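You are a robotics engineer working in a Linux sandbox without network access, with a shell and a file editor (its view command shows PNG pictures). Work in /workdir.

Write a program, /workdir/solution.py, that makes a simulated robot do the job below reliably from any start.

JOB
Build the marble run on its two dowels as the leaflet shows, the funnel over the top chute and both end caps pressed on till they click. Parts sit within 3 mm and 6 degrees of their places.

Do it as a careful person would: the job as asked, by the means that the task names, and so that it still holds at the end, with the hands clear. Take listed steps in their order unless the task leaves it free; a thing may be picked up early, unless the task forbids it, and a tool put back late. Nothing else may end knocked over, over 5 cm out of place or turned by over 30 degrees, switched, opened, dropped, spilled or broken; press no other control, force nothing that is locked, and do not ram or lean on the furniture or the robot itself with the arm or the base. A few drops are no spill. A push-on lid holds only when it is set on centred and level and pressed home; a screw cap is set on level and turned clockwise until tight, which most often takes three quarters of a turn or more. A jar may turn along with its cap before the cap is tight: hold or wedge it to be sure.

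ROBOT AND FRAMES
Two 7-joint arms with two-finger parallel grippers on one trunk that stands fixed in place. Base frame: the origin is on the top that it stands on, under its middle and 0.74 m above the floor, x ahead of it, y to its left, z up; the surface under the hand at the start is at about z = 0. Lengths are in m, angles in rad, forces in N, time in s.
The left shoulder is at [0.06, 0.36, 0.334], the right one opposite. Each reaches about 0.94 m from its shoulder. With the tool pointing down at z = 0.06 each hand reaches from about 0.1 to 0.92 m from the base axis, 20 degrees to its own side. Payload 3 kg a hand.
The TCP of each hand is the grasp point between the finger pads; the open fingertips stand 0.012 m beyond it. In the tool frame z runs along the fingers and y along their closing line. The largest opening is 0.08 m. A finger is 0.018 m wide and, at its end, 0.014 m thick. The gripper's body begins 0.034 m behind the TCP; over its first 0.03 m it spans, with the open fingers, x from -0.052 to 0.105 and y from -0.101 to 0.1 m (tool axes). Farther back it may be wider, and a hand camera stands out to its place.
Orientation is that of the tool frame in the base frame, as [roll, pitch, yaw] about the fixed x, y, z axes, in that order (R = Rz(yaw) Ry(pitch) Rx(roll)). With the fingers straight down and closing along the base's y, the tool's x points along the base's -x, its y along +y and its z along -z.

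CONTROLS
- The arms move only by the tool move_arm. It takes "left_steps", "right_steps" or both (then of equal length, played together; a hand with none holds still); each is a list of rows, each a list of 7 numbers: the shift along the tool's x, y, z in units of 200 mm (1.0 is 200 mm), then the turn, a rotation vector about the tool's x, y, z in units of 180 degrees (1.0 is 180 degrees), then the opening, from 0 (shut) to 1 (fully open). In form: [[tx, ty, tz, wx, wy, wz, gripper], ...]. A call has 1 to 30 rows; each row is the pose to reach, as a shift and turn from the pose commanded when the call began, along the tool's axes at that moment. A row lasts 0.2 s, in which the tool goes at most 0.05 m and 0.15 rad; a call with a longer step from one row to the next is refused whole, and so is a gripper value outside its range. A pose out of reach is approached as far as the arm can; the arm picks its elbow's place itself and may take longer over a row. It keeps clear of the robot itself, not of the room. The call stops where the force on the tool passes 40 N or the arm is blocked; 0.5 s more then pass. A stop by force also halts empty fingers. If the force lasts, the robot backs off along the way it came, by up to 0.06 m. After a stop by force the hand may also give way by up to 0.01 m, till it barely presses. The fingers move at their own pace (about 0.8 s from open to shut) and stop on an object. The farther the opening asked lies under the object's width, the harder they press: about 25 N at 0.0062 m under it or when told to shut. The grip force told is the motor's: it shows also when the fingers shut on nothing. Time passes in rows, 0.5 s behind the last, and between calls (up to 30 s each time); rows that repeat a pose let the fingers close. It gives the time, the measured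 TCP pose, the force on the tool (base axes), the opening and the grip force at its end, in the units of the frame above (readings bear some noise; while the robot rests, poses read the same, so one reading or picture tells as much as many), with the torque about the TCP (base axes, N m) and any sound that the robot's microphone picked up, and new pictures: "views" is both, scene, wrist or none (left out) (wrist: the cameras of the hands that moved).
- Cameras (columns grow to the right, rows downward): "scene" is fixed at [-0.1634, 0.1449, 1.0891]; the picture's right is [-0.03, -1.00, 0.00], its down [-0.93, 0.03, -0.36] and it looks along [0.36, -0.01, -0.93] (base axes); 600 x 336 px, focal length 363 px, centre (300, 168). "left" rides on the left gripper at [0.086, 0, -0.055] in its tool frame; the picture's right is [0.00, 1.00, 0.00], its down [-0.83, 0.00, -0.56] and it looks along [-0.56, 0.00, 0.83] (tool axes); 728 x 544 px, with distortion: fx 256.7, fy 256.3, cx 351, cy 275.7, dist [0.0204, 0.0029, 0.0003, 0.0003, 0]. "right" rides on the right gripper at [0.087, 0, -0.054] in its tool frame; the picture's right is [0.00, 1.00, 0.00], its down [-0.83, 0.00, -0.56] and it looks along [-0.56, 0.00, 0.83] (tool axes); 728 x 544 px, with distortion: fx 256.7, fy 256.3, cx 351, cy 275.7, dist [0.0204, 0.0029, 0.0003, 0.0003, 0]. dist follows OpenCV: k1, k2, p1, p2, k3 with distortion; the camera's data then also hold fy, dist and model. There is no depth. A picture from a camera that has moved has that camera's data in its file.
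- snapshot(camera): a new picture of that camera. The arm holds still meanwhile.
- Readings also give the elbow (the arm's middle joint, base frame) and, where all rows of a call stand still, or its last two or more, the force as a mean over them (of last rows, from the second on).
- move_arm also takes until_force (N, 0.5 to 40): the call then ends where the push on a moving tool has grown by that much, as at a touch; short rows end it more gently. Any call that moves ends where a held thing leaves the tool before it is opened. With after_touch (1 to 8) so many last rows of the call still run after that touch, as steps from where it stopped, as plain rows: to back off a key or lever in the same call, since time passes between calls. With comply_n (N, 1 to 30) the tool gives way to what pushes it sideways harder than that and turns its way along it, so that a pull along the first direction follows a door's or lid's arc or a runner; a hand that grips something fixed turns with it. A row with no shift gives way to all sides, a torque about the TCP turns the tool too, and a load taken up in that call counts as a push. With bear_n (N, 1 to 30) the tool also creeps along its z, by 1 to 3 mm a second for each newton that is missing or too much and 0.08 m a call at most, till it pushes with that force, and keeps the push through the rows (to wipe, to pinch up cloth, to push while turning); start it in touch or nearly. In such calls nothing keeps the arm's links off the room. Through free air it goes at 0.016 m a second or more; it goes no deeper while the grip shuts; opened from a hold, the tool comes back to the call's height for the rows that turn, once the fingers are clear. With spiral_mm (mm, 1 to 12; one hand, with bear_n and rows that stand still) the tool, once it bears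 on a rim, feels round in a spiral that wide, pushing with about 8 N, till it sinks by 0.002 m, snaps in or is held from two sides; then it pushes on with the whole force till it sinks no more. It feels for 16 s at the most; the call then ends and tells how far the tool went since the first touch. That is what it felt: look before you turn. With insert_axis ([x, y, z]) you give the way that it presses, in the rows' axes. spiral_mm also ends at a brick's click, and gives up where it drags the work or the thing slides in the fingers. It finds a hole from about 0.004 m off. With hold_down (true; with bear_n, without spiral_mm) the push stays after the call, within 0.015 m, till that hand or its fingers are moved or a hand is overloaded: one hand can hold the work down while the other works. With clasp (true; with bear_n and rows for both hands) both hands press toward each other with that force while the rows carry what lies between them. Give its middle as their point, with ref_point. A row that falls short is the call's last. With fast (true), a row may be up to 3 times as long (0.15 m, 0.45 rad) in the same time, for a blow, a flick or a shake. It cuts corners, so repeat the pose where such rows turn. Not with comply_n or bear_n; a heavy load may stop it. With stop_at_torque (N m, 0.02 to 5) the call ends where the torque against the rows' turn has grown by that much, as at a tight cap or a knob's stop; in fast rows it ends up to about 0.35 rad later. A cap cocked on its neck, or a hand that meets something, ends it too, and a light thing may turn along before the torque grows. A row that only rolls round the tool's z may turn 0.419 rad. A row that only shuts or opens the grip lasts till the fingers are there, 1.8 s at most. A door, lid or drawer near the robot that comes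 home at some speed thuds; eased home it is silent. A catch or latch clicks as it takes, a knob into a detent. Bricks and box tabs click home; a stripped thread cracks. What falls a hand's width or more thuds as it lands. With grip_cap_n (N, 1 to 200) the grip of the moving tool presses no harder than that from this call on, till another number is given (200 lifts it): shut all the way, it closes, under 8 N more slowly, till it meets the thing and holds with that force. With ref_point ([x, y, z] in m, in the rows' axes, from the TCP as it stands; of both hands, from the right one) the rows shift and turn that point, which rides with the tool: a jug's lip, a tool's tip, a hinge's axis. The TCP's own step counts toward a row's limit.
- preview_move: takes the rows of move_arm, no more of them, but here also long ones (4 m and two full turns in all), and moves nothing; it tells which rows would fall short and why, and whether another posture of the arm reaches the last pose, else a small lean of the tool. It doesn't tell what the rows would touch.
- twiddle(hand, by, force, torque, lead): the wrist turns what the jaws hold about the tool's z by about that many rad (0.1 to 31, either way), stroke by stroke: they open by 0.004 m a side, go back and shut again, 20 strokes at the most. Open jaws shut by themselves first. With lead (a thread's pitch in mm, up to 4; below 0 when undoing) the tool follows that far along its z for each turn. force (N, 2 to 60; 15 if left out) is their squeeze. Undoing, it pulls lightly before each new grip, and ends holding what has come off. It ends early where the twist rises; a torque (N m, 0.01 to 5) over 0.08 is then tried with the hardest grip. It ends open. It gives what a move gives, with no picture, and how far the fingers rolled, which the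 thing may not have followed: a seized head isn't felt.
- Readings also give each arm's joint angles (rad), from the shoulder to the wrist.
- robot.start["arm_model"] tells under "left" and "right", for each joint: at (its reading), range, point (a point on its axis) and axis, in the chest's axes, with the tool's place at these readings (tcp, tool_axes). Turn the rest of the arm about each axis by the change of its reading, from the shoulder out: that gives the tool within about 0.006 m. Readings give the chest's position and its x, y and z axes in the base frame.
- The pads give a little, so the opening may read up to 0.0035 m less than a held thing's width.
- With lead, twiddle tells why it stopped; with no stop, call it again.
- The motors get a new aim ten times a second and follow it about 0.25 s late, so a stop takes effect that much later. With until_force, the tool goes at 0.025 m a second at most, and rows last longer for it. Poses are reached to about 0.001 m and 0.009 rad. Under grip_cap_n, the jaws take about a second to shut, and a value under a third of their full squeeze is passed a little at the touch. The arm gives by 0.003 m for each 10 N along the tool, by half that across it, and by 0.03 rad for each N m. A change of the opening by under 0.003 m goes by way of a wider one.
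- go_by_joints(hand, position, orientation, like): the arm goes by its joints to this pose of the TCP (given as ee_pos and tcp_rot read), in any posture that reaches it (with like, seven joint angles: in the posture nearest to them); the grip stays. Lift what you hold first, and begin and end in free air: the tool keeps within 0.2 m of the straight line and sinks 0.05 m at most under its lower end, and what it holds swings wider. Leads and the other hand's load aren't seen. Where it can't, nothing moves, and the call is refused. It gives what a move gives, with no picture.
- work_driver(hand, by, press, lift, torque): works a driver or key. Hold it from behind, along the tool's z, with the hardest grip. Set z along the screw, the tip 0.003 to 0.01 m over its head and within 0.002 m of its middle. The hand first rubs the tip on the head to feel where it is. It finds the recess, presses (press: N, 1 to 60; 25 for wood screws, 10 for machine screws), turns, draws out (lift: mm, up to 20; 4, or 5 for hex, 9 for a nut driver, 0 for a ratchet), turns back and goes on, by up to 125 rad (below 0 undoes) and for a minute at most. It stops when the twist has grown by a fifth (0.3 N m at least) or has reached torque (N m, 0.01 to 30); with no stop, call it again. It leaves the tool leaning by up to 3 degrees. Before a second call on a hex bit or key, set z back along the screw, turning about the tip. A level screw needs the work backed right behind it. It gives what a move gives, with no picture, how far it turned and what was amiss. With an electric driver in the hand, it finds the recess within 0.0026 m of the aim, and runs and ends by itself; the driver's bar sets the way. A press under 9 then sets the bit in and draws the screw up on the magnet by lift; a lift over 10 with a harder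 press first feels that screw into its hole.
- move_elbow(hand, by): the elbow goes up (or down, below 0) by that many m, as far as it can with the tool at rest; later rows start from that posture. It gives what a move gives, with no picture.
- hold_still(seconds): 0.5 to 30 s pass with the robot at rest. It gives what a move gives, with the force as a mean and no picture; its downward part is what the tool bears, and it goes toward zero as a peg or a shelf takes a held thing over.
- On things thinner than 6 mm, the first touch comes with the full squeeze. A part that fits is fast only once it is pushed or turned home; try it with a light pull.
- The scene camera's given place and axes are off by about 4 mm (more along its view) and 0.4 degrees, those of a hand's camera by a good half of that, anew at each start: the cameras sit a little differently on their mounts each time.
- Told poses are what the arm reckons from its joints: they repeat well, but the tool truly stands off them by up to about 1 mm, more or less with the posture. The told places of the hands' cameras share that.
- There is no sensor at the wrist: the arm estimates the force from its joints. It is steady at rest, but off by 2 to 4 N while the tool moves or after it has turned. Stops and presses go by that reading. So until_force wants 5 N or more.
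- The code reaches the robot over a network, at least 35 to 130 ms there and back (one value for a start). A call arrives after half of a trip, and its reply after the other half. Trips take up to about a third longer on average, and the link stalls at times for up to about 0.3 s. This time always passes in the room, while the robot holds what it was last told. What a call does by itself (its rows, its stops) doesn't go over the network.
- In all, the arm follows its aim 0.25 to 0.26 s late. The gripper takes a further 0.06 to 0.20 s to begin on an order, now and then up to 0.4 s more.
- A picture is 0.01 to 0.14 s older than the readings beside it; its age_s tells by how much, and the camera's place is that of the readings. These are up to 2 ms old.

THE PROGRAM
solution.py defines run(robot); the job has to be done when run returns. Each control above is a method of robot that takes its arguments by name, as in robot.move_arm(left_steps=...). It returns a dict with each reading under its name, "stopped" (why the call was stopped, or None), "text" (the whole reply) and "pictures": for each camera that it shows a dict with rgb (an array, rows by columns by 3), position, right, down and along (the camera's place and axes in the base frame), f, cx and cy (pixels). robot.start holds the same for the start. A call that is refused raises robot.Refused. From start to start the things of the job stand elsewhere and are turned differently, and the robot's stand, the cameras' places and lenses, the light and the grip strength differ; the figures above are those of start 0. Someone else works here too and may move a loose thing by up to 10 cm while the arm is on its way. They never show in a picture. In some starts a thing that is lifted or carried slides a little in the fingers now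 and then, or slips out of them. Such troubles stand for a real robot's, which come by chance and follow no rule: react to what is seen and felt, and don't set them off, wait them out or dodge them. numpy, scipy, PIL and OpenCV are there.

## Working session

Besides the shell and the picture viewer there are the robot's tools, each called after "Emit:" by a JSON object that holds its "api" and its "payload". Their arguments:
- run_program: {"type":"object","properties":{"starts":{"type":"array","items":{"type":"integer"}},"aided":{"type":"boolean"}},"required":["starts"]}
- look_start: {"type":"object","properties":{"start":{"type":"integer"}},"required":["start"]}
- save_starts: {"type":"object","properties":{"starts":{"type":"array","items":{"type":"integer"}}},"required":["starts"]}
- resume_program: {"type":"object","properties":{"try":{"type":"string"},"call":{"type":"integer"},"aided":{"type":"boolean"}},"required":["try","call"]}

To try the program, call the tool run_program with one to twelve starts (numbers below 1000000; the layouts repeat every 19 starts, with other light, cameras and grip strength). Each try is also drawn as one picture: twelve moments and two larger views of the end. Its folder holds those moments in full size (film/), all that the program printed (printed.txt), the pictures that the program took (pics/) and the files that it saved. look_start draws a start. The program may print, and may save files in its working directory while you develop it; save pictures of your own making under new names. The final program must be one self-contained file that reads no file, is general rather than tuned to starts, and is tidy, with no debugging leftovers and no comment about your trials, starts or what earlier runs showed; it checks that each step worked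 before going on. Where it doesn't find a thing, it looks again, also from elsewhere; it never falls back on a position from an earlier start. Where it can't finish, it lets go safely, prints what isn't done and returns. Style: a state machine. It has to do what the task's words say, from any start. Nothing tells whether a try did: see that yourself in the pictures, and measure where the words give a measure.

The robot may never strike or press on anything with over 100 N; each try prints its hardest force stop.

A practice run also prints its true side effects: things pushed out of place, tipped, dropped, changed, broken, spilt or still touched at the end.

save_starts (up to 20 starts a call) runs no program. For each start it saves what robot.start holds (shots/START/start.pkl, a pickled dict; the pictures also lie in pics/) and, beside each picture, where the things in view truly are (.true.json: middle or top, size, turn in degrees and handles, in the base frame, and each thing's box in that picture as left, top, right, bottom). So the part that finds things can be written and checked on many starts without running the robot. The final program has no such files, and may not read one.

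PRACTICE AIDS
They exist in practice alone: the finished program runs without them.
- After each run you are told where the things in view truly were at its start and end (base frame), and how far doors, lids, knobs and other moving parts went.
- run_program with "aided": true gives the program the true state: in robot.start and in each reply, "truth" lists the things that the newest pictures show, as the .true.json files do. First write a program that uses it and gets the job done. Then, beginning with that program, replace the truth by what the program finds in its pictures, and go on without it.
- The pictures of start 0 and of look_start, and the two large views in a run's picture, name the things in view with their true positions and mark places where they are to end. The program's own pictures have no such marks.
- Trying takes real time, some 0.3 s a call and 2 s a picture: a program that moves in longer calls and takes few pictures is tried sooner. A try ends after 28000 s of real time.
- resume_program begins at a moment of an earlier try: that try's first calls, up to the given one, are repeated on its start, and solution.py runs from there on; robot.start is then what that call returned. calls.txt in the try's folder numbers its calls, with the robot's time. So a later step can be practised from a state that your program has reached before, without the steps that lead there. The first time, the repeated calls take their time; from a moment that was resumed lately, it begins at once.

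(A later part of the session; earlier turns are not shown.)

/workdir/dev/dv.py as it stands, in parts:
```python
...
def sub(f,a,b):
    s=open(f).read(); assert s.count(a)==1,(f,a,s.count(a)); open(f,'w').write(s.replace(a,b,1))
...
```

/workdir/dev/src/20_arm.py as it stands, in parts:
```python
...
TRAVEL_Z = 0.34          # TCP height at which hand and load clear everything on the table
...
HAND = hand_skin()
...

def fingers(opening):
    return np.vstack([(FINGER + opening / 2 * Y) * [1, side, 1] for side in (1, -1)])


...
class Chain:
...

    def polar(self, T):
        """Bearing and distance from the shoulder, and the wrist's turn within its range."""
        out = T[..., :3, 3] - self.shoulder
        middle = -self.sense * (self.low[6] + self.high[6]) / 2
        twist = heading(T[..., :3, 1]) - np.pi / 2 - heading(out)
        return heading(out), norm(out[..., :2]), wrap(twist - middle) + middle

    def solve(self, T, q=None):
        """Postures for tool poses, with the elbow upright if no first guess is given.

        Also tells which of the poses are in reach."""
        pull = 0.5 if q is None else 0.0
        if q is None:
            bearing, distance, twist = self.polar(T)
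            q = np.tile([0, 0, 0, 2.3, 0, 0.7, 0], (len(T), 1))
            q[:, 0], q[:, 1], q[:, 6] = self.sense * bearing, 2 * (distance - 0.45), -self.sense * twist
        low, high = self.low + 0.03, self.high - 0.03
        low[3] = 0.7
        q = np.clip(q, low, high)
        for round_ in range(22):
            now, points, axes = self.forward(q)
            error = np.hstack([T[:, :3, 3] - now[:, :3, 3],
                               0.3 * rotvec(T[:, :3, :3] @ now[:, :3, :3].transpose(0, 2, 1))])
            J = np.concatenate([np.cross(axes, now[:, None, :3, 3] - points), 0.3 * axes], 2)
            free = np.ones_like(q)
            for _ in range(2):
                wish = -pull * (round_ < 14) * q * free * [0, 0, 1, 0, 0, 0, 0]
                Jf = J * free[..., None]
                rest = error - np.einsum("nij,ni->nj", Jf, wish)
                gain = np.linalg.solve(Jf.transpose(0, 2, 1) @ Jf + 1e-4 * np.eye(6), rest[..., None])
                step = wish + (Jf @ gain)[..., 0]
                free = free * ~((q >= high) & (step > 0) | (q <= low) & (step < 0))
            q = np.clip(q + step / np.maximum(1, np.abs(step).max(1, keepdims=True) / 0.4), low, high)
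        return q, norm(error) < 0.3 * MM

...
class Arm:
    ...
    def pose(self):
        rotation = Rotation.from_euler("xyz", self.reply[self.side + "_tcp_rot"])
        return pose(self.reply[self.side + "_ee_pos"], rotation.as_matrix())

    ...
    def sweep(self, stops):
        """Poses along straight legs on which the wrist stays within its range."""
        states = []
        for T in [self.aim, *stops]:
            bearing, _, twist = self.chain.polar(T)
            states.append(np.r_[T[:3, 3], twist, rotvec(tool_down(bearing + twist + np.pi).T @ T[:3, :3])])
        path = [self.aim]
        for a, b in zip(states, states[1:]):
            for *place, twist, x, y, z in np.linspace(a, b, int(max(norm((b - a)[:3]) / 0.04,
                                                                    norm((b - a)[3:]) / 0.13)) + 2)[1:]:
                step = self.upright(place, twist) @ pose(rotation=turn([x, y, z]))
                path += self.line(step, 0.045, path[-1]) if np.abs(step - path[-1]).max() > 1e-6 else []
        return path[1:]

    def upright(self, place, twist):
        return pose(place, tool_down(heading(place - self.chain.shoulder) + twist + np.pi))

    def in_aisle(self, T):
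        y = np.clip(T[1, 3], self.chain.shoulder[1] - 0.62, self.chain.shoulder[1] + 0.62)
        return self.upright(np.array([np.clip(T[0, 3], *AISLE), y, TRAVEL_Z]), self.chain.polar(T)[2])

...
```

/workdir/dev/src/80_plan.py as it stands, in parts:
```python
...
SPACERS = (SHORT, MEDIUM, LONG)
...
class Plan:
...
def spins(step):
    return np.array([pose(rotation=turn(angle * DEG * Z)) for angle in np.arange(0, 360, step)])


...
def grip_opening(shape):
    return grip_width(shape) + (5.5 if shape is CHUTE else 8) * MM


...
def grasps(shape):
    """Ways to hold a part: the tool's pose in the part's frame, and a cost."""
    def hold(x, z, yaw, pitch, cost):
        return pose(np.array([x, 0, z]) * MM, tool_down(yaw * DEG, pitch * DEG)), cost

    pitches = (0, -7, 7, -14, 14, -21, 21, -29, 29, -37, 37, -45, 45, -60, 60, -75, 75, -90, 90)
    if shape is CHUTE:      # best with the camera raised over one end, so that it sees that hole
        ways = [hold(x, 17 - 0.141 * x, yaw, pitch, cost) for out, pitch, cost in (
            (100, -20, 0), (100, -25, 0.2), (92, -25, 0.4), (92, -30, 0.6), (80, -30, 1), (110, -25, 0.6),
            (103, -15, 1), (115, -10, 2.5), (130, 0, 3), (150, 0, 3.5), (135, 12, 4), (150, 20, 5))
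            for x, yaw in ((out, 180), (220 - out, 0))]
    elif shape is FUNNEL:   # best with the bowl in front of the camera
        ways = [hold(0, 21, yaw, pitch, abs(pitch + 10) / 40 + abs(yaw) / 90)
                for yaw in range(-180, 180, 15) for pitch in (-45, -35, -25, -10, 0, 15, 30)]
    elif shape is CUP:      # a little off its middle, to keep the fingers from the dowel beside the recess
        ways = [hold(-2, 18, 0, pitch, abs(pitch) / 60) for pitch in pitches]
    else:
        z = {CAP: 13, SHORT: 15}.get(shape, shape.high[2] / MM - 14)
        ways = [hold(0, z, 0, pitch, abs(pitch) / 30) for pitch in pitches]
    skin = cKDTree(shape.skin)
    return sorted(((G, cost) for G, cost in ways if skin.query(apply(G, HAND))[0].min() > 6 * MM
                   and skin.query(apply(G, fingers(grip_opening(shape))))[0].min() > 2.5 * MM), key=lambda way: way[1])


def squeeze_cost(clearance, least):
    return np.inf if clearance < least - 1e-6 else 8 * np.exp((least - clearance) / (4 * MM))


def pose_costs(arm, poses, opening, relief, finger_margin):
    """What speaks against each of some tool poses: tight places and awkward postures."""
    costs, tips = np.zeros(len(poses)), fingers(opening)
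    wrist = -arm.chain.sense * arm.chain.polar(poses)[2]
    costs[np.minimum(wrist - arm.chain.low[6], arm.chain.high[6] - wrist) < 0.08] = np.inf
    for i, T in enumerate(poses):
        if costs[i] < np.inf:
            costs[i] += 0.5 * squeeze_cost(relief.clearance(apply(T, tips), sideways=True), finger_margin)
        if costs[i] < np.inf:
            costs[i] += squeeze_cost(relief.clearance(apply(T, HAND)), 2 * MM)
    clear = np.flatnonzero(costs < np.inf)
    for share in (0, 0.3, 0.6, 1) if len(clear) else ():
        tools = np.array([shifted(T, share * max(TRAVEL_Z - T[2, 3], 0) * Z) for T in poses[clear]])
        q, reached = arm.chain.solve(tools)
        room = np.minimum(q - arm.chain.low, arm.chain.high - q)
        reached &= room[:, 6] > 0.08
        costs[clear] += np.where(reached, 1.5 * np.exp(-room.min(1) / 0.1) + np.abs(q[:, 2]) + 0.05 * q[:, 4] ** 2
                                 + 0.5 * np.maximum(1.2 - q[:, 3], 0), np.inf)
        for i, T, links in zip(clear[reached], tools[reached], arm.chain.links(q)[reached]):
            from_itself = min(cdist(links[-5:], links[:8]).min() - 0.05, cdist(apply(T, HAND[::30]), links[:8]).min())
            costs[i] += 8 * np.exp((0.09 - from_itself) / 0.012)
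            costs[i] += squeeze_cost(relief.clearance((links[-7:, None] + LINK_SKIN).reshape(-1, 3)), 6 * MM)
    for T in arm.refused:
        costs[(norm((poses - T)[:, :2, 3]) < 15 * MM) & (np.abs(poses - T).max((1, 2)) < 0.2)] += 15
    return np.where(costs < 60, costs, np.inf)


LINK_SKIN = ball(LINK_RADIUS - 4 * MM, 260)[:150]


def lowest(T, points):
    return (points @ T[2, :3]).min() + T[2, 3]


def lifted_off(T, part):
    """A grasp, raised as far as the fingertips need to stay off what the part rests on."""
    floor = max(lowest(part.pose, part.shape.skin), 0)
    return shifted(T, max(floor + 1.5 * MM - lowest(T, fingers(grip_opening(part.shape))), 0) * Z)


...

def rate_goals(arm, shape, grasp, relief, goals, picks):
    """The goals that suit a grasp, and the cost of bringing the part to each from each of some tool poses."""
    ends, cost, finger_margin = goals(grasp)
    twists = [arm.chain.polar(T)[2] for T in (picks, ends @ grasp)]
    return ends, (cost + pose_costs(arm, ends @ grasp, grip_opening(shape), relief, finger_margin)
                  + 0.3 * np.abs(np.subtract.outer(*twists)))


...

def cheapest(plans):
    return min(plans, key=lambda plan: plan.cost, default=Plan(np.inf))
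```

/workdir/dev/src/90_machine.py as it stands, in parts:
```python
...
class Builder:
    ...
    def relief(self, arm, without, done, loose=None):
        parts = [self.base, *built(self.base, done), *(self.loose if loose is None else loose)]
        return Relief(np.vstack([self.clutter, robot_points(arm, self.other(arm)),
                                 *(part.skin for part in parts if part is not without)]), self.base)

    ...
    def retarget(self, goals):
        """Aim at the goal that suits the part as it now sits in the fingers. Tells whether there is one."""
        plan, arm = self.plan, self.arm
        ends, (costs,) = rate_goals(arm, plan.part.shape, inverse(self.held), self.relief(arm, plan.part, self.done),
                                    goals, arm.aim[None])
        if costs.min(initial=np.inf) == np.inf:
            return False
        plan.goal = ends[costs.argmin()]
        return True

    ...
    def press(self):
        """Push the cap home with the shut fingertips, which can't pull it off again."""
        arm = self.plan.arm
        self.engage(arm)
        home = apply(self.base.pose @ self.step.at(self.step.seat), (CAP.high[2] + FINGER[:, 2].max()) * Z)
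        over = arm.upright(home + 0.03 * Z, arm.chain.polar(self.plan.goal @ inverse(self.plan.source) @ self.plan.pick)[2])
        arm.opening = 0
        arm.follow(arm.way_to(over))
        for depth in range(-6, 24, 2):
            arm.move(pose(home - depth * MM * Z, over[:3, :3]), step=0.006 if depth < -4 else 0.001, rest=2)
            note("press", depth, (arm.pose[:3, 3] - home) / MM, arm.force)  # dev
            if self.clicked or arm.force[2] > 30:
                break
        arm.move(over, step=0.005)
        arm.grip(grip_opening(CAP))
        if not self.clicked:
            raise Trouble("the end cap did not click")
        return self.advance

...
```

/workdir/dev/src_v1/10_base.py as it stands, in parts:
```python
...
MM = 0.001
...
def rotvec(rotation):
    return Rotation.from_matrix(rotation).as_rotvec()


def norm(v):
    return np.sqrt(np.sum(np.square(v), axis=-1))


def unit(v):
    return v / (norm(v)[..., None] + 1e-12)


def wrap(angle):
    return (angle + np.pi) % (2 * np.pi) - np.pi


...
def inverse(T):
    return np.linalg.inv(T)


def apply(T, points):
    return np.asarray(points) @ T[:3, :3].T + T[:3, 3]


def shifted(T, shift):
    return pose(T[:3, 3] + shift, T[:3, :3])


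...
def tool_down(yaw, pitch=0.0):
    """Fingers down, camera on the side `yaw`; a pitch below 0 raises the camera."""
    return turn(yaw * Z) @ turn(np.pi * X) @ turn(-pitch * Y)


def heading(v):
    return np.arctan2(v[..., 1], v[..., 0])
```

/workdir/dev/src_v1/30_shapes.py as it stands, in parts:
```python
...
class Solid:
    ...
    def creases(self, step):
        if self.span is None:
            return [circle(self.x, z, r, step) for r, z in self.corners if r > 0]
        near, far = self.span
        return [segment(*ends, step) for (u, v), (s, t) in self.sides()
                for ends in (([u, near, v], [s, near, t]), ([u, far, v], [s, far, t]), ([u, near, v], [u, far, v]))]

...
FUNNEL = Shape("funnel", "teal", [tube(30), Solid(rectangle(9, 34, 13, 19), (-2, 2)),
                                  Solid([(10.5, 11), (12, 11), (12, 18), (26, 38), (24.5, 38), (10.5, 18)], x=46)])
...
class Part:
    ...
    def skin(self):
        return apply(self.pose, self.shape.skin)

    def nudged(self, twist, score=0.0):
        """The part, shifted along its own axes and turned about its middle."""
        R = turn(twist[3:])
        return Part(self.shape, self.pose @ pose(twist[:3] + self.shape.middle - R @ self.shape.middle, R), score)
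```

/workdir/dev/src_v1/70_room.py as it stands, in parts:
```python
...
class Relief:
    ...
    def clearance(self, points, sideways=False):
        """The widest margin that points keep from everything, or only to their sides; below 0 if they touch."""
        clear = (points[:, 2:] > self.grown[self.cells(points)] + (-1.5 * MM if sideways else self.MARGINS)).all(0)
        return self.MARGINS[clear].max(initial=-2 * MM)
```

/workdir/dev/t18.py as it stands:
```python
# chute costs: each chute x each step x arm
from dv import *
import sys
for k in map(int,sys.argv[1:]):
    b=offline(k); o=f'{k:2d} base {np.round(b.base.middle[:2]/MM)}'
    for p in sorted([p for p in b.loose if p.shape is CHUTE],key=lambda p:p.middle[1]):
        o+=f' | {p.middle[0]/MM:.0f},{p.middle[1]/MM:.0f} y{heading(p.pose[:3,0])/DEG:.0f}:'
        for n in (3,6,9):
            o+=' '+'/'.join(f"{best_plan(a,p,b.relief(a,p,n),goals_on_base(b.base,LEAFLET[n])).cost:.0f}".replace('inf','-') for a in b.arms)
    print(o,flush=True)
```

```bash
cd /workdir/dev; python - <<'EOF'
from dv import sub
f='src/20_arm.py'
s=open(f).read()
a=s.index('    def polar(self, T):'); b=s.index('        low, high = self.low + 0.03')
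s=s[:a]+'''    def twist(self, T):
        """About how far the last joint is turned at tool poses, taken within its range where that can be."""
        wrist = T[..., :3, 3] - 0.21 * T[..., :3, 2]
        to_elbow = unit((self.shoulder - wrist) * [1, 1, 0]) + 0.35 * Z
        middle = (self.low[6] + self.high[6]) / 2
        return wrap(-self.sense * heading(np.einsum("...ij,...i->...j", T[..., :3, :3], to_elbow)) - middle) + middle

    def solve(self, T, q=None):
        """Postures for tool poses with the elbow as upright as it can be, and which of the poses are in reach."""
        rounds = 18 if q is None else 10
        if q is None:
            out = T[:, :2, 3] - self.shoulder[:2]
            q = np.tile([0, 0, 0, 2.3, 0, 1.0, 0], (len(T), 1))
            q[:, 0], q[:, 1], q[:, 6] = self.sense * heading(out), 2 * (norm(out) - 0.45), self.twist(T)
'''+s[b:]
s=s.replace('for round_ in range(22):','for left in range(rounds, 0, -1):').replace('wish = -pull * (round_ < 14) * q','wish = -0.5 * (left > 5) * q')
s=s.replace('''            bearing, _, twist = self.chain.polar(T)
            states.append(np.r_[T[:3, 3], twist, rotvec(tool_down(bearing + twist + np.pi).T @ T[:3, :3])])
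''','''            place, twist = T[:3, 3], self.chain.twist(T)
            states.append(np.r_[place, twist, rotvec(self.upright(place, twist)[:3, :3].T @ T[:3, :3])])
''')
s=s.replace('''        return pose(place, tool_down(heading(place - self.chain.shoulder) + twist + np.pi))''','''        twist = np.clip(twist, self.chain.low[6] + 0.1, self.chain.high[6] - 0.1)
        return pose(place, tool_down(heading(place - self.chain.shoulder) - self.chain.sense * twist + np.pi))''')
s=s.replace('self.chain.polar(T)[2])','self.chain.twist(T))')
open(f,'w').write(s)
sub('src/90_machine.py','arm.chain.polar(self.plan.goal @ inverse(self.plan.source) @ self.plan.pick)[2]','arm.chain.twist(self.plan.goal @ inverse(self.plan.source) @ self.plan.pick)')
f='src/80_plan.py'
s=open(f).read()
a=s.index('def pose_costs('); b=s.index('LINK_SKIN =')
s=s[:a]+'''def pose_costs(arm, poses, opening, relief, finger_margin):
    """What speaks against going down to each of some tool poses: tight places and awkward postures."""
    costs, tips, chain, q = np.zeros(len(poses)), fingers(opening), arm.chain, None
    for i, T in enumerate(poses):
        costs[i] = 0.5 * squeeze_cost(relief.clearance(apply(T, tips), sideways=True), finger_margin)
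        if costs[i] < np.inf:
            costs[i] += squeeze_cost(relief.clearance(apply(T, HAND)), 2 * MM)
    for T in arm.refused:
        costs[(norm((poses - T)[:, :2, 3]) < 15 * MM) & (np.abs(poses - T).max((1, 2)) < 0.2)] += 15
    left = np.flatnonzero(costs < np.inf)
    for share in (1, 0.6, 0.3, 0):
        if not len(left):
            break
        tools = np.array([shifted(T, share * max(TRAVEL_Z - T[2, 3], 0) * Z) for T in poses[left]])
        q, reached = chain.solve(tools, q)
        room, swivel = np.minimum(q - chain.low, chain.high - q), np.abs(q[:, 2])
        reached &= (room[:, 6] > 0.08) | (swivel < 0.6)     # a wrist at its stop throws the elbow about
        costs[left] += np.where(reached, 1.5 * np.exp(-room.min(1) / 0.1) + swivel + 0.05 * q[:, 4] ** 2
                                + 0.5 * np.maximum(1.2 - q[:, 3], 0), np.inf)
        left, q = left[reached], q[reached]
        for i, T, links in zip(left, tools[reached], chain.links(q) if len(q) else ()):
            from_itself = min(cdist(links[-5:], links[:8]).min() - 0.05, cdist(apply(T, HAND[::30]), links[:8]).min())
            costs[i] += 8 * np.exp((0.09 - from_itself) / 0.012)
            if share in (0, 1):
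                costs[i] += squeeze_cost(relief.clearance((links[-7:, None] + LINK_SKIN).reshape(-1, 3)), 6 * MM)
    return np.where(costs < 60, costs, np.inf)


'''+s[b:]
a=s.index("        ways = [hold(x, 17 - 0.141"); b=s.index('    elif shape is FUNNEL')
s=s[:a]+'''        ways = [hold(x, 17 - 0.141 * x, yaw, pitch, abs(out - 105) / 25 + abs(pitch + 20) / 25
                     + 2 * (pitch < 10 and out > 92 - 0.6 * pitch))
                for out in (45, 62, 80, 92, 103, 115, 130, 150, 175) for x, yaw in ((out, 180), (220 - out, 0))
                for pitch in (-45, -37, -30, -25, -20, -10, 0, 12, 20, 30)]
'''+s[b:]
s=s.replace('''if skin.query(apply(G, HAND))[0].min() > 6 * MM
                   and skin.query(apply(G, fingers(grip_opening(shape))))[0].min() > 2.5 * MM)''','''if apply(inverse(G), shape.skin)[:, 2].max() < 0.075
                   and skin.query(apply(G, HAND), distance_upper_bound=6 * MM)[0].min() == np.inf
                   and skin.query(apply(G, fingers(grip_opening(shape))))[0].min() > 2.5 * MM)''')
a=s.index('def rate_goals('); b=s.index('def cheapest(')
s=s[:a]+'''def rate_goals(arm, shape, holds, relief, goals):
    """For each of some grasps: the goals that suit it, their costs and the wrist's twist at them."""
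    ends, costs, finger_margins = zip(*map(goals, holds))
    tools = np.concatenate([some @ grasp for some, grasp in zip(ends, holds)])
    cuts = np.cumsum([len(some) for some in ends])
    extras = np.split(pose_costs(arm, tools, grip_opening(shape), relief, finger_margins[0]), cuts)
    return list(zip(ends, map(np.add, costs, extras), np.split(arm.chain.twist(tools), cuts)))


def best_plan(arm, part, relief, goals):
    """The cheapest way for one arm to bring a part to one of its goals; its cost is infinite if there is none."""
    shape, best = part.shape, Plan(np.inf, arm, part)
    looks_same = [part] + [part.nudged(np.r_[0, 0, 0, np.pi * Y])] * (shape in SPACERS)
    alike = [same.pose @ spin for same in looks_same for spin in spins(10 if shape.round else 360)]
    options = [(number, P, pick, cost + 4 * abs(T[2, 1]) + 200 * (pick - T)[2, 3])
               for number, (grasp, cost) in enumerate(grasps(shape)) for P, T in zip(alike, alike @ grasp)
               if T[2, 2] < -0.6 and abs(T[2, 1]) < 0.4 for pick in [lifted_off(T, part)] if (pick - T)[2, 3] < 8 * MM]
    if not options:
        return best
    numbers, sources, picks, costs = map(np.array, zip(*options))
    costs += pose_costs(arm, picks, grip_opening(shape), relief, 0)
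    while costs.min() < best.cost:      # a few grasps at a time, the most promising first
        batch = list(dict.fromkeys(numbers[np.argsort(costs)][:np.sum(costs < best.cost)]))[:3 if shape.round else 30]
        for number, (ends, end_costs, twists) in zip(
                batch, rate_goals(arm, shape, [grasps(shape)[number][0] for number in batch], relief, goals)):
            own = np.flatnonzero(numbers == number)
            totals = costs[own, None] + end_costs + 0.3 * np.abs(arm.chain.twist(picks[own])[:, None] - twists)
            if totals.min(initial=np.inf) < best.cost:
                i, j = np.unravel_index(totals.argmin(), totals.shape)
                best = Plan(totals[i, j], arm, part, sources[own[i]], picks[own[i]], ends[j], goals)
            costs[own] = np.inf
    return best


'''+s[b:]
s=s.replace('''    floor = max(lowest(part.pose, part.shape.skin), 0)''','''    floor = max(lowest(part.pose, part.shape.creases[:, :3]), 0)''')
open(f,'w').write(s)
sub('src/20_arm.py','def fingers(opening):','@cache\ndef fingers(opening):')
sub('src/90_machine.py','''        ends, (costs,) = rate_goals(arm, plan.part.shape, inverse(self.held), self.relief(arm, plan.part, self.done),
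                                    goals, arm.aim[None])
''','''        (ends, costs, twists), = rate_goals(arm, plan.part.shape, [inverse(self.held)],
                                            self.relief(arm, plan.part, self.done), goals)
        costs += 0.3 * np.abs(twists - arm.chain.twist(arm.aim))
''')
EOF
time ./two.sh t18.py $(seq 0 10) $(seq 12 18)
```

```text
 0 base [365.  95.] | 375,287 y-173: -/- 19/- 9/10 | 369,335 y-173: 11/13 11/10 9/10 | 412,471 y-12: 3/- 4/- 2/-
 1 base [365.  45.] | 380,224 y-180: -/- -/- 8/8 | 380,272 y-180: 17/- 10/13 7/8 | 446,381 y3: -/- 16/- 11/-
 2 base [365.  45.] | 371,258 y-164: -/- 10/12 9/14 | 358,304 y-164: 12/9 7/5 9/6 | 306,385 y-6: -/- -/- 6/-
 3 base [365. 345.] | 252,523 y-179: -/- -/- -/- | 251,571 y-179: -/- 24/- 22/- | 182,674 y-161: 17/- 16/- 12/-
 4 base [365.  45.] | 185,194 y85: -/5 -/2 9/3 | 370,296 y-168: 10/9 7/8 9/5 | 361,343 y-168: 12/8 6/6 9/6
 5 base [365.  -5.] | 365,187 y-180: 20/- 18/- 11/8 | 365,235 y-180: 8/8 6/6 7/6 | 397,377 y-180: 5/- 1/- 4/5
 6 base [365.  45.] | 315,278 y-174: 13/9 9/6 11/6 | 310,325 y-174: 17/8 8/7 10/6 | 276,426 y-8: -/- -/- 25/-
 7 base [365.  45.] | 331,256 y-174: 17/14 -/9 18/7 | 326,304 y-174: 13/8 7/6 9/6 | 321,352 y-174: 13/9 7/8 10/7
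 8 base [365.  45.] | 345,223 y179: 61/17 -/9 14/6 | 346,271 y179: 16/10 -/9 14/6 | 338,400 y8: 4/- 6/- 2/-
 9 base [315.  95.] | 297,276 y177: -/- -/12 -/16 | 300,324 y177: -/- -/25 -/22 | 306,433 y173: 34/- 20/- 27/-
10 base [365.  45.] | 371,230 y-177: -/- 13/- 11/9 | 369,278 y-177: 13/17 11/12 9/8 | 379,402 y163: 7/- 9/- 7/-
12 base [365.  45.] | 371,235 y-177: -/- 13/- 11/9 | 368,283 y-177: 10/12 10/11 9/8 | 366,331 y-177: 11/8 6/6 9/6
13 base [365.  45.] | 350,269 y-164: 18/26 12/12 9/9 | 337,315 y-164: 12/8 7/5 9/6 | 323,361 y-164: 13/11 7/9 10/10
14 base [365.  -5.] | 316,202 y168: 20/8 14/5 13/6 | 325,249 y168: 13/8 7/5 10/6 | 335,296 y168: 13/8 7/6 9/6
15 base [365.  45.] | 297,275 y175: 17/8 8/6 10/6 | 302,322 y175: 18/8 8/8 11/6 | 306,370 y175: 18/- 8/- 11/-
16 base [365. 245.] | 257,466 y-174: -/- -/- -/- | 252,514 y-174: -/- -/- -/- | 260,613 y-3: 14/- 10/- 9/-
17 base [365.  45.] | 333,268 y-176: -/- -/13 -/9 | 329,316 y-176: -/18 21/9 10/18 | 326,364 y-176: -/14 -/10 10/12
18 base [365.  45.] | 192,162 y89: 9/4 3/1 5/3 | 375,316 y-170: 6/5 1/1 3/2 | 283,401 y168: -/- 9/- 9/-
real	0m22.439s
user	0m42.255s
sys	0m1.693s
```

```bash
cd /workdir/dev; wc -l src/*.py; cat src/10_base.py src/20_arm.py
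```

```text
   71 src/10_base.py
  259 src/20_arm.py
  149 src/30_shapes.py
  201 src/40_views.py
   50 src/50_calibrate.py
  178 src/60_find.py
  113 src/70_room.py
  192 src/80_plan.py
  368 src/90_machine.py
 1581 total
import copy
import itertools
from collections import Counter
from dataclasses import dataclass
from functools import cache, cached_property

import cv2
import numpy as np
from scipy import ndimage
from scipy.optimize import least_squares
from scipy.spatial import cKDTree
from scipy.spatial.distance import cdist
from scipy.spatial.transform import Rotation

MM = 0.001
DEG = np.pi / 180
X, Y, Z = np.eye(3)


# ------------------------------------------------------------------ geometry

def turn(rotvec):
    return Rotation.from_rotvec(rotvec).as_matrix()


def rotvec(rotation):
    return Rotation.from_matrix(rotation).as_rotvec()


def norm(v):
    return np.sqrt(np.sum(np.square(v), axis=-1))


def unit(v):
    return v / (norm(v)[..., None] + 1e-12)


def wrap(angle):
    return (angle + np.pi) % (2 * np.pi) - np.pi


def pose(position=(0, 0, 0), rotation=np.eye(3)):
    """A 4 x 4 rigid transform."""
    T = np.eye(4)
    T[:3, :3], T[:3, 3] = rotation, position
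    return T


def inverse(T):
    return np.linalg.inv(T)


def apply(T, points):
    return np.asarray(points) @ T[:3, :3].T + T[:3, 3]


def shifted(T, shift):
    return pose(T[:3, 3] + shift, T[:3, :3])


def at_height(T, z):
    return shifted(T, (z - T[2, 3]) * Z)


def tool_down(yaw, pitch=0.0):
    """Fingers down, camera on the side `yaw`; a pitch below 0 raises the camera."""
    return turn(yaw * Z) @ turn(np.pi * X) @ turn(-pitch * Y)


def heading(v):
    return np.arctan2(v[..., 1], v[..., 0])
# ------------------------------------------------------------------ the arms

FULL_OPENING = 0.08
TRAVEL_Z = 0.34          # TCP height at which hand and load clear everything on the table
AISLE = (0.36, 0.46)     # range of x in which a hand at that height may turn freely
LINK_RADIUS = 0.056
TOUCH = 6                # N


def box_skin(low, high, step=6):
    """Points on the faces of a box given in mm."""
    ticks = [np.linspace(a, b, int(np.ceil((b - a) / step)) + 1) for a, b in zip(low, high)]
    points = np.stack(np.meshgrid(*ticks), -1).reshape(-1, 3)
    return points[((points == low) | (points == high)).any(1)] * MM


def hand_skin():
    """Points on the palm, the wrist and the camera, in the tool frame."""
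    palm = box_skin((-20, -103, -104), (20, 103, -34), 7)
    palm[:, 0] *= 1 + np.clip(-9.5 * (palm[:, 2] + 34 * MM), 0, 0.6 - 3.5 * np.abs(palm[:, 1]))
    wrist = np.array([(45 * np.cos(a), 45 * np.sin(a), z) for a in np.arange(36) * 10 * DEG
                      for z in (-104, -115, -130, -150, -175, -200, -230, -260, -290)]) * MM
    camera = box_skin((-13, -13, -13), (13, 13, 13)) @ turn(34 * DEG * Y) + np.array([92.5, 0, -65]) * MM
    stalk = box_skin((0, -5, -5), (65, 5, 5)) @ turn(21 * DEG * Y) + np.array([25, 0, -95]) * MM
    return np.vstack([palm, wrist, camera, stalk, box_skin((-54, -16, -81), (-30, 16, -44)),
                      box_skin((-33, -89, -136), (33, 89, -102), 12)])


HAND = hand_skin()
FINGER = box_skin((-9.5, 0, -34), (9.5, 14, 12), 4)
FINGER[:, 1] *= np.interp(FINGER[:, 2] / MM, (-34, -5), (1.9, 1))


@cache
def fingers(opening):
    return np.vstack([(FINGER + opening / 2 * Y) * [1, side, 1] for side in (1, -1)])


class Trouble(Exception):
    """A step did not go as expected."""


class Chain:
    """Kinematics and shape of one arm; the methods work on stacks of postures."""

    def __init__(self, start, side):
        model = start["arm_model"][side]
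        chest = pose(start["chest position"], np.transpose(start["chest axes"]))
        self.at = np.array(model["at"])
        self.low, self.high = np.transpose(model["range"])
        self.points = apply(chest, model["point"])
        self.axes = unit(np.array(model["axis"]) @ chest[:3, :3].T)
        self.tool = chest @ pose(model["tcp"], turn(rotvec(np.transpose(model["tool_axes"]))))
        self.shoulder = self.points[0]
        self.sense = np.sign(self.axes[0, 2])       # the two arms mirror each other

    def forward(self, q):
        """Tool poses, and each joint's point and axis."""
        R, t = np.tile(np.eye(3), (len(q), 1, 1)), np.zeros((len(q), 3))
        points, axes = [], []
        for i, (point, axis) in enumerate(zip(self.points, self.axes)):
            points.append(R @ point + t)
            axes.append(R @ axis)
            R = R @ turn((q[:, i] - self.at[i])[:, None] * axis)
            t = points[-1] - R @ point
        T = np.tile(np.eye(4), (len(q), 1, 1))
        T[:, :3, :3], T[:, :3, 3] = R, t
        return T @ self.tool, np.stack(points, 1), np.stack(axes, 1)

    def twist(self, T):
        """About how far the last joint is turned at tool poses, taken within its range where that can be."""
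        wrist = T[..., :3, 3] - 0.21 * T[..., :3, 2]
        to_elbow = unit((self.shoulder - wrist) * [1, 1, 0]) + 0.35 * Z
        middle = (self.low[6] + self.high[6]) / 2
        return wrap(-self.sense * heading(np.einsum("...ij,...i->...j", T[..., :3, :3], to_elbow)) - middle) + middle

    def solve(self, T, q=None):
        """Postures for tool poses with the elbow as upright as it can be, and which of the poses are in reach."""
        rounds = 18 if q is None else 10
        if q is None:
            out = T[:, :2, 3] - self.shoulder[:2]
            q = np.tile([0, 0, 0, 2.3, 0, 1.0, 0], (len(T), 1))
            q[:, 0], q[:, 1], q[:, 6] = self.sense * heading(out), 2 * (norm(out) - 0.45), self.twist(T)
        low, high = self.low + 0.03, self.high - 0.03
        low[3] = 0.7
        q = np.clip(q, low, high)
        for left in range(rounds, 0, -1):
            now, points, axes = self.forward(q)
            error = np.hstack([T[:, :3, 3] - now[:, :3, 3],
                               0.3 * rotvec(T[:, :3, :3] @ now[:, :3, :3].transpose(0, 2, 1))])
            J = np.concatenate([np.cross(axes, now[:, None, :3, 3] - points), 0.3 * axes], 2)
            free = np.ones_like(q)
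            for _ in range(2):
                wish = -0.5 * (left > 5) * q * free * [0, 0, 1, 0, 0, 0, 0]
                Jf = J * free[..., None]
                rest = error - np.einsum("nij,ni->nj", Jf, wish)
                gain = np.linalg.solve(Jf.transpose(0, 2, 1) @ Jf + 1e-4 * np.eye(6), rest[..., None])
                step = wish + (Jf @ gain)[..., 0]
                free = free * ~((q >= high) & (step > 0) | (q <= low) & (step < 0))
            q = np.clip(q + step / np.maximum(1, np.abs(step).max(1, keepdims=True) / 0.4), low, high)
        return q, norm(error) < 0.3 * MM

    def links(self, q):
        """Middles of the balls that wrap the links, from the shoulder to the wrist."""
        _, joints, axes = self.forward(q)
        shoulder, upper, elbow, wrist = (joints[:, i] for i in (1, 2, 3, 5))
        inward, back = self.sense * axes[:, 5], -self.sense * axes[:, 4]
        return np.stack([shoulder + s * axes[:, 1] for s in (-0.075, -0.035, 0, 0.035, 0.075)]
                        + [shoulder + s * (upper - shoulder) for s in (0.25, 0.5, 0.75)]
                        + [elbow + s * axes[:, 3] for s in (-0.06, 0, 0.06)]
                        + [wrist + b * back + s * inward for b, s in
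                           ((0.33, 0), (0.27, 0), (0.21, 0.01), (0.14, 0.04), (0.07, 0.06), (0, 0.075), (0, 0.04), (0, 0))]
                        + [(wrist + joints[:, 6]) / 2], 1)


class Arm:
    """Moves one arm to poses in the base frame and takes its camera's pictures."""

    def __init__(self, robot, side):
        self.robot, self.side = robot, side
        self.chain = Chain(robot.start, side)
        self.reply = robot.start
        self.aim = self.pose
        self.opening = FULL_OPENING
        self.mount = np.eye(4)      # the camera's true pose in its told frame
        self.parked = False
        self.refused = []           # tool poses that it has failed to reach
        self.sounds = ""            # what has been heard while it moved

    @property
    def pose(self):
        rotation = Rotation.from_euler("xyz", self.reply[self.side + "_tcp_rot"])
        return pose(self.reply[self.side + "_ee_pos"], rotation.as_matrix())

    @property
    def joints(self):
        return np.array(self.reply[self.side + "_joint angles"])

    @property
    def width(self):
        return self.reply[self.side + "_gripper_width"]

    @property
    def force(self):
        return np.array(self.reply[self.side + "_force"])

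    @property
    def holding(self):
        return self.opening == 0 and self.width > 3 * MM and self.reply[self.side + "_gripper_force"] > 5

    def rows(self, path):
        return {self.side + "_steps": [np.r_[T[:3, 3] / 0.2, rotvec(T[:3, :3]) / np.pi, self.opening / FULL_OPENING].tolist()
                                       for T in inverse(self.aim) @ np.array(path)]}

    def can_follow(self, path):
        return "every row is in reach" in self.robot.preview_move(**self.rows(path))["text"]

    def follow(self, path, views="none", **options):
        """Play poses as rows. Tells whether a touch that was asked for ended them early."""
        path = list(path)
        while path:
            batch, path = path[:30], path[30:]
            self.reply = self.robot.move_arm(**self.rows(batch), views="none" if path else views, **options)
            self.sounds += self.reply.get("heard") or ""
            stopped, short = self.reply["stopped"], "out of reach" in self.reply["text"]
            if stopped and "as much as was asked" in stopped:
                line = unit(batch[-1][:3, 3] - self.aim[:3, 3])
                self.aim = shifted(self.aim, line * (line @ (self.pose - self.aim)[:3, 3]))
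                return True
            self.aim = self.pose if stopped or short or "bear_n" in options else batch[-1]
            if stopped or short:
                raise Trouble(stopped or f"the {self.side} hand fell short of its pose")
        return False

    def line(self, goal, step=0.04, start=None):
        """Poses along the straight way to a goal."""
        start = self.aim if start is None else start
        shift, swing = goal[:3, 3] - start[:3, 3], rotvec(goal[:3, :3] @ start[:3, :3].T)
        count = int(max(norm(shift) / step, norm(swing) / 0.13)) + 1
        return [pose(start[:3, 3] + s * shift, turn(s * swing) @ start[:3, :3])
                for s in np.arange(1, count + 1) / count]

    def sweep(self, stops):
        """Poses along straight legs on which the wrist stays within its range."""
        states = []
        for T in [self.aim, *stops]:
            place, twist = T[:3, 3], self.chain.twist(T)
            states.append(np.r_[place, twist, rotvec(self.upright(place, twist)[:3, :3].T @ T[:3, :3])])
        path = [self.aim]
        for a, b in zip(states, states[1:]):
            for *place, twist, x, y, z in np.linspace(a, b, int(max(norm((b - a)[:3]) / 0.04,
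                                                                    norm((b - a)[3:]) / 0.13)) + 2)[1:]:
                step = self.upright(place, twist) @ pose(rotation=turn([x, y, z]))
                path += self.line(step, 0.045, path[-1]) if np.abs(step - path[-1]).max() > 1e-6 else []
        return path[1:]

    def upright(self, place, twist):
        twist = np.clip(twist, self.chain.low[6] + 0.1, self.chain.high[6] - 0.1)
        return pose(place, tool_down(heading(place - self.chain.shoulder) - self.chain.sense * twist + np.pi))

    def in_aisle(self, T):
        y = np.clip(T[1, 3], self.chain.shoulder[1] - 0.62, self.chain.shoulder[1] + 0.62)
        return self.upright(np.array([np.clip(T[0, 3], *AISLE), y, TRAVEL_Z]), self.chain.twist(T))

    def way_to_park(self):
        """Stops that lead from in front of the shoulder round its outer side."""
        return [at_height(self.upright(self.chain.shoulder + turn(-self.chain.sense * bearing * DEG * Z) @ X * out, 0),
                          TRAVEL_Z) for bearing, out in ((0, 0.37), (35, 0.37), (70, 0.37), (105, 0.38), (140, 0.47))]

    def way_to(self, goal):
        """Poses that lead up, along the aisle and down to a goal."""
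        out = self.way_to_park()[::-1] if self.parked else [at_height(self.aim, TRAVEL_Z), self.in_aisle(self.aim)]
        self.parked = False
        over = at_height(goal, max(TRAVEL_Z, goal[2, 3]))
        return self.sweep([*out, self.in_aisle(goal), over]) + [over] + self.line(goal, 0.025, over)

    def move(self, goal, step=0.04, rest=0, **options):
        return self.follow(self.line(goal, step) + [goal] * rest, **options)

    def lower(self, goal, step):
        """Go gently down to a goal. Tells how far above it the tool has come to rest."""
        for _ in range(2):      # a first touch may be the force reading's noise
            if not self.move(goal, step, rest=2, until_force=TOUCH):
                break
        return (self.pose - goal)[2, 3]

    def grip(self, opening):
        self.opening = min(opening, FULL_OPENING)
        self.follow([self.aim] * 3)

    def look(self, path=()):
        """Follow a path, let the arm settle and take a picture."""
        path = list(path) or [self.aim]
        self.follow(path + path[-1:] * 4, views="wrist")
        picture = self.reply["pictures"].get(self.side) \
            or self.robot.snapshot(camera=self.side)["pictures"][self.side]
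        return View(picture, self)

    def straighten(self):
        """With the empty tool in free air, swing the elbow back upright if it has strayed."""
        joints = self.chain.solve(self.aim[None])[0][0]
        if np.abs(self.joints - joints).max() < 0.25:
            return
        angles = Rotation.from_matrix(self.aim[:3, :3]).as_euler("xyz")
        try:
            self.reply = self.robot.go_by_joints(hand=self.side, position=self.aim[:3, 3].tolist(),
                                                 orientation=angles.tolist(), like=joints.tolist())
        except self.robot.Refused:
            return
        if self.reply["stopped"]:
            self.aim = self.pose
            raise Trouble(self.reply["stopped"])

    def park(self):
        """Swing out behind the shoulder, clear of the other arm's work."""
        if not self.parked:
            self.follow(self.sweep([at_height(self.aim, TRAVEL_Z), self.in_aisle(self.aim), *self.way_to_park()]))
            self.parked = True
            self.straighten()
```

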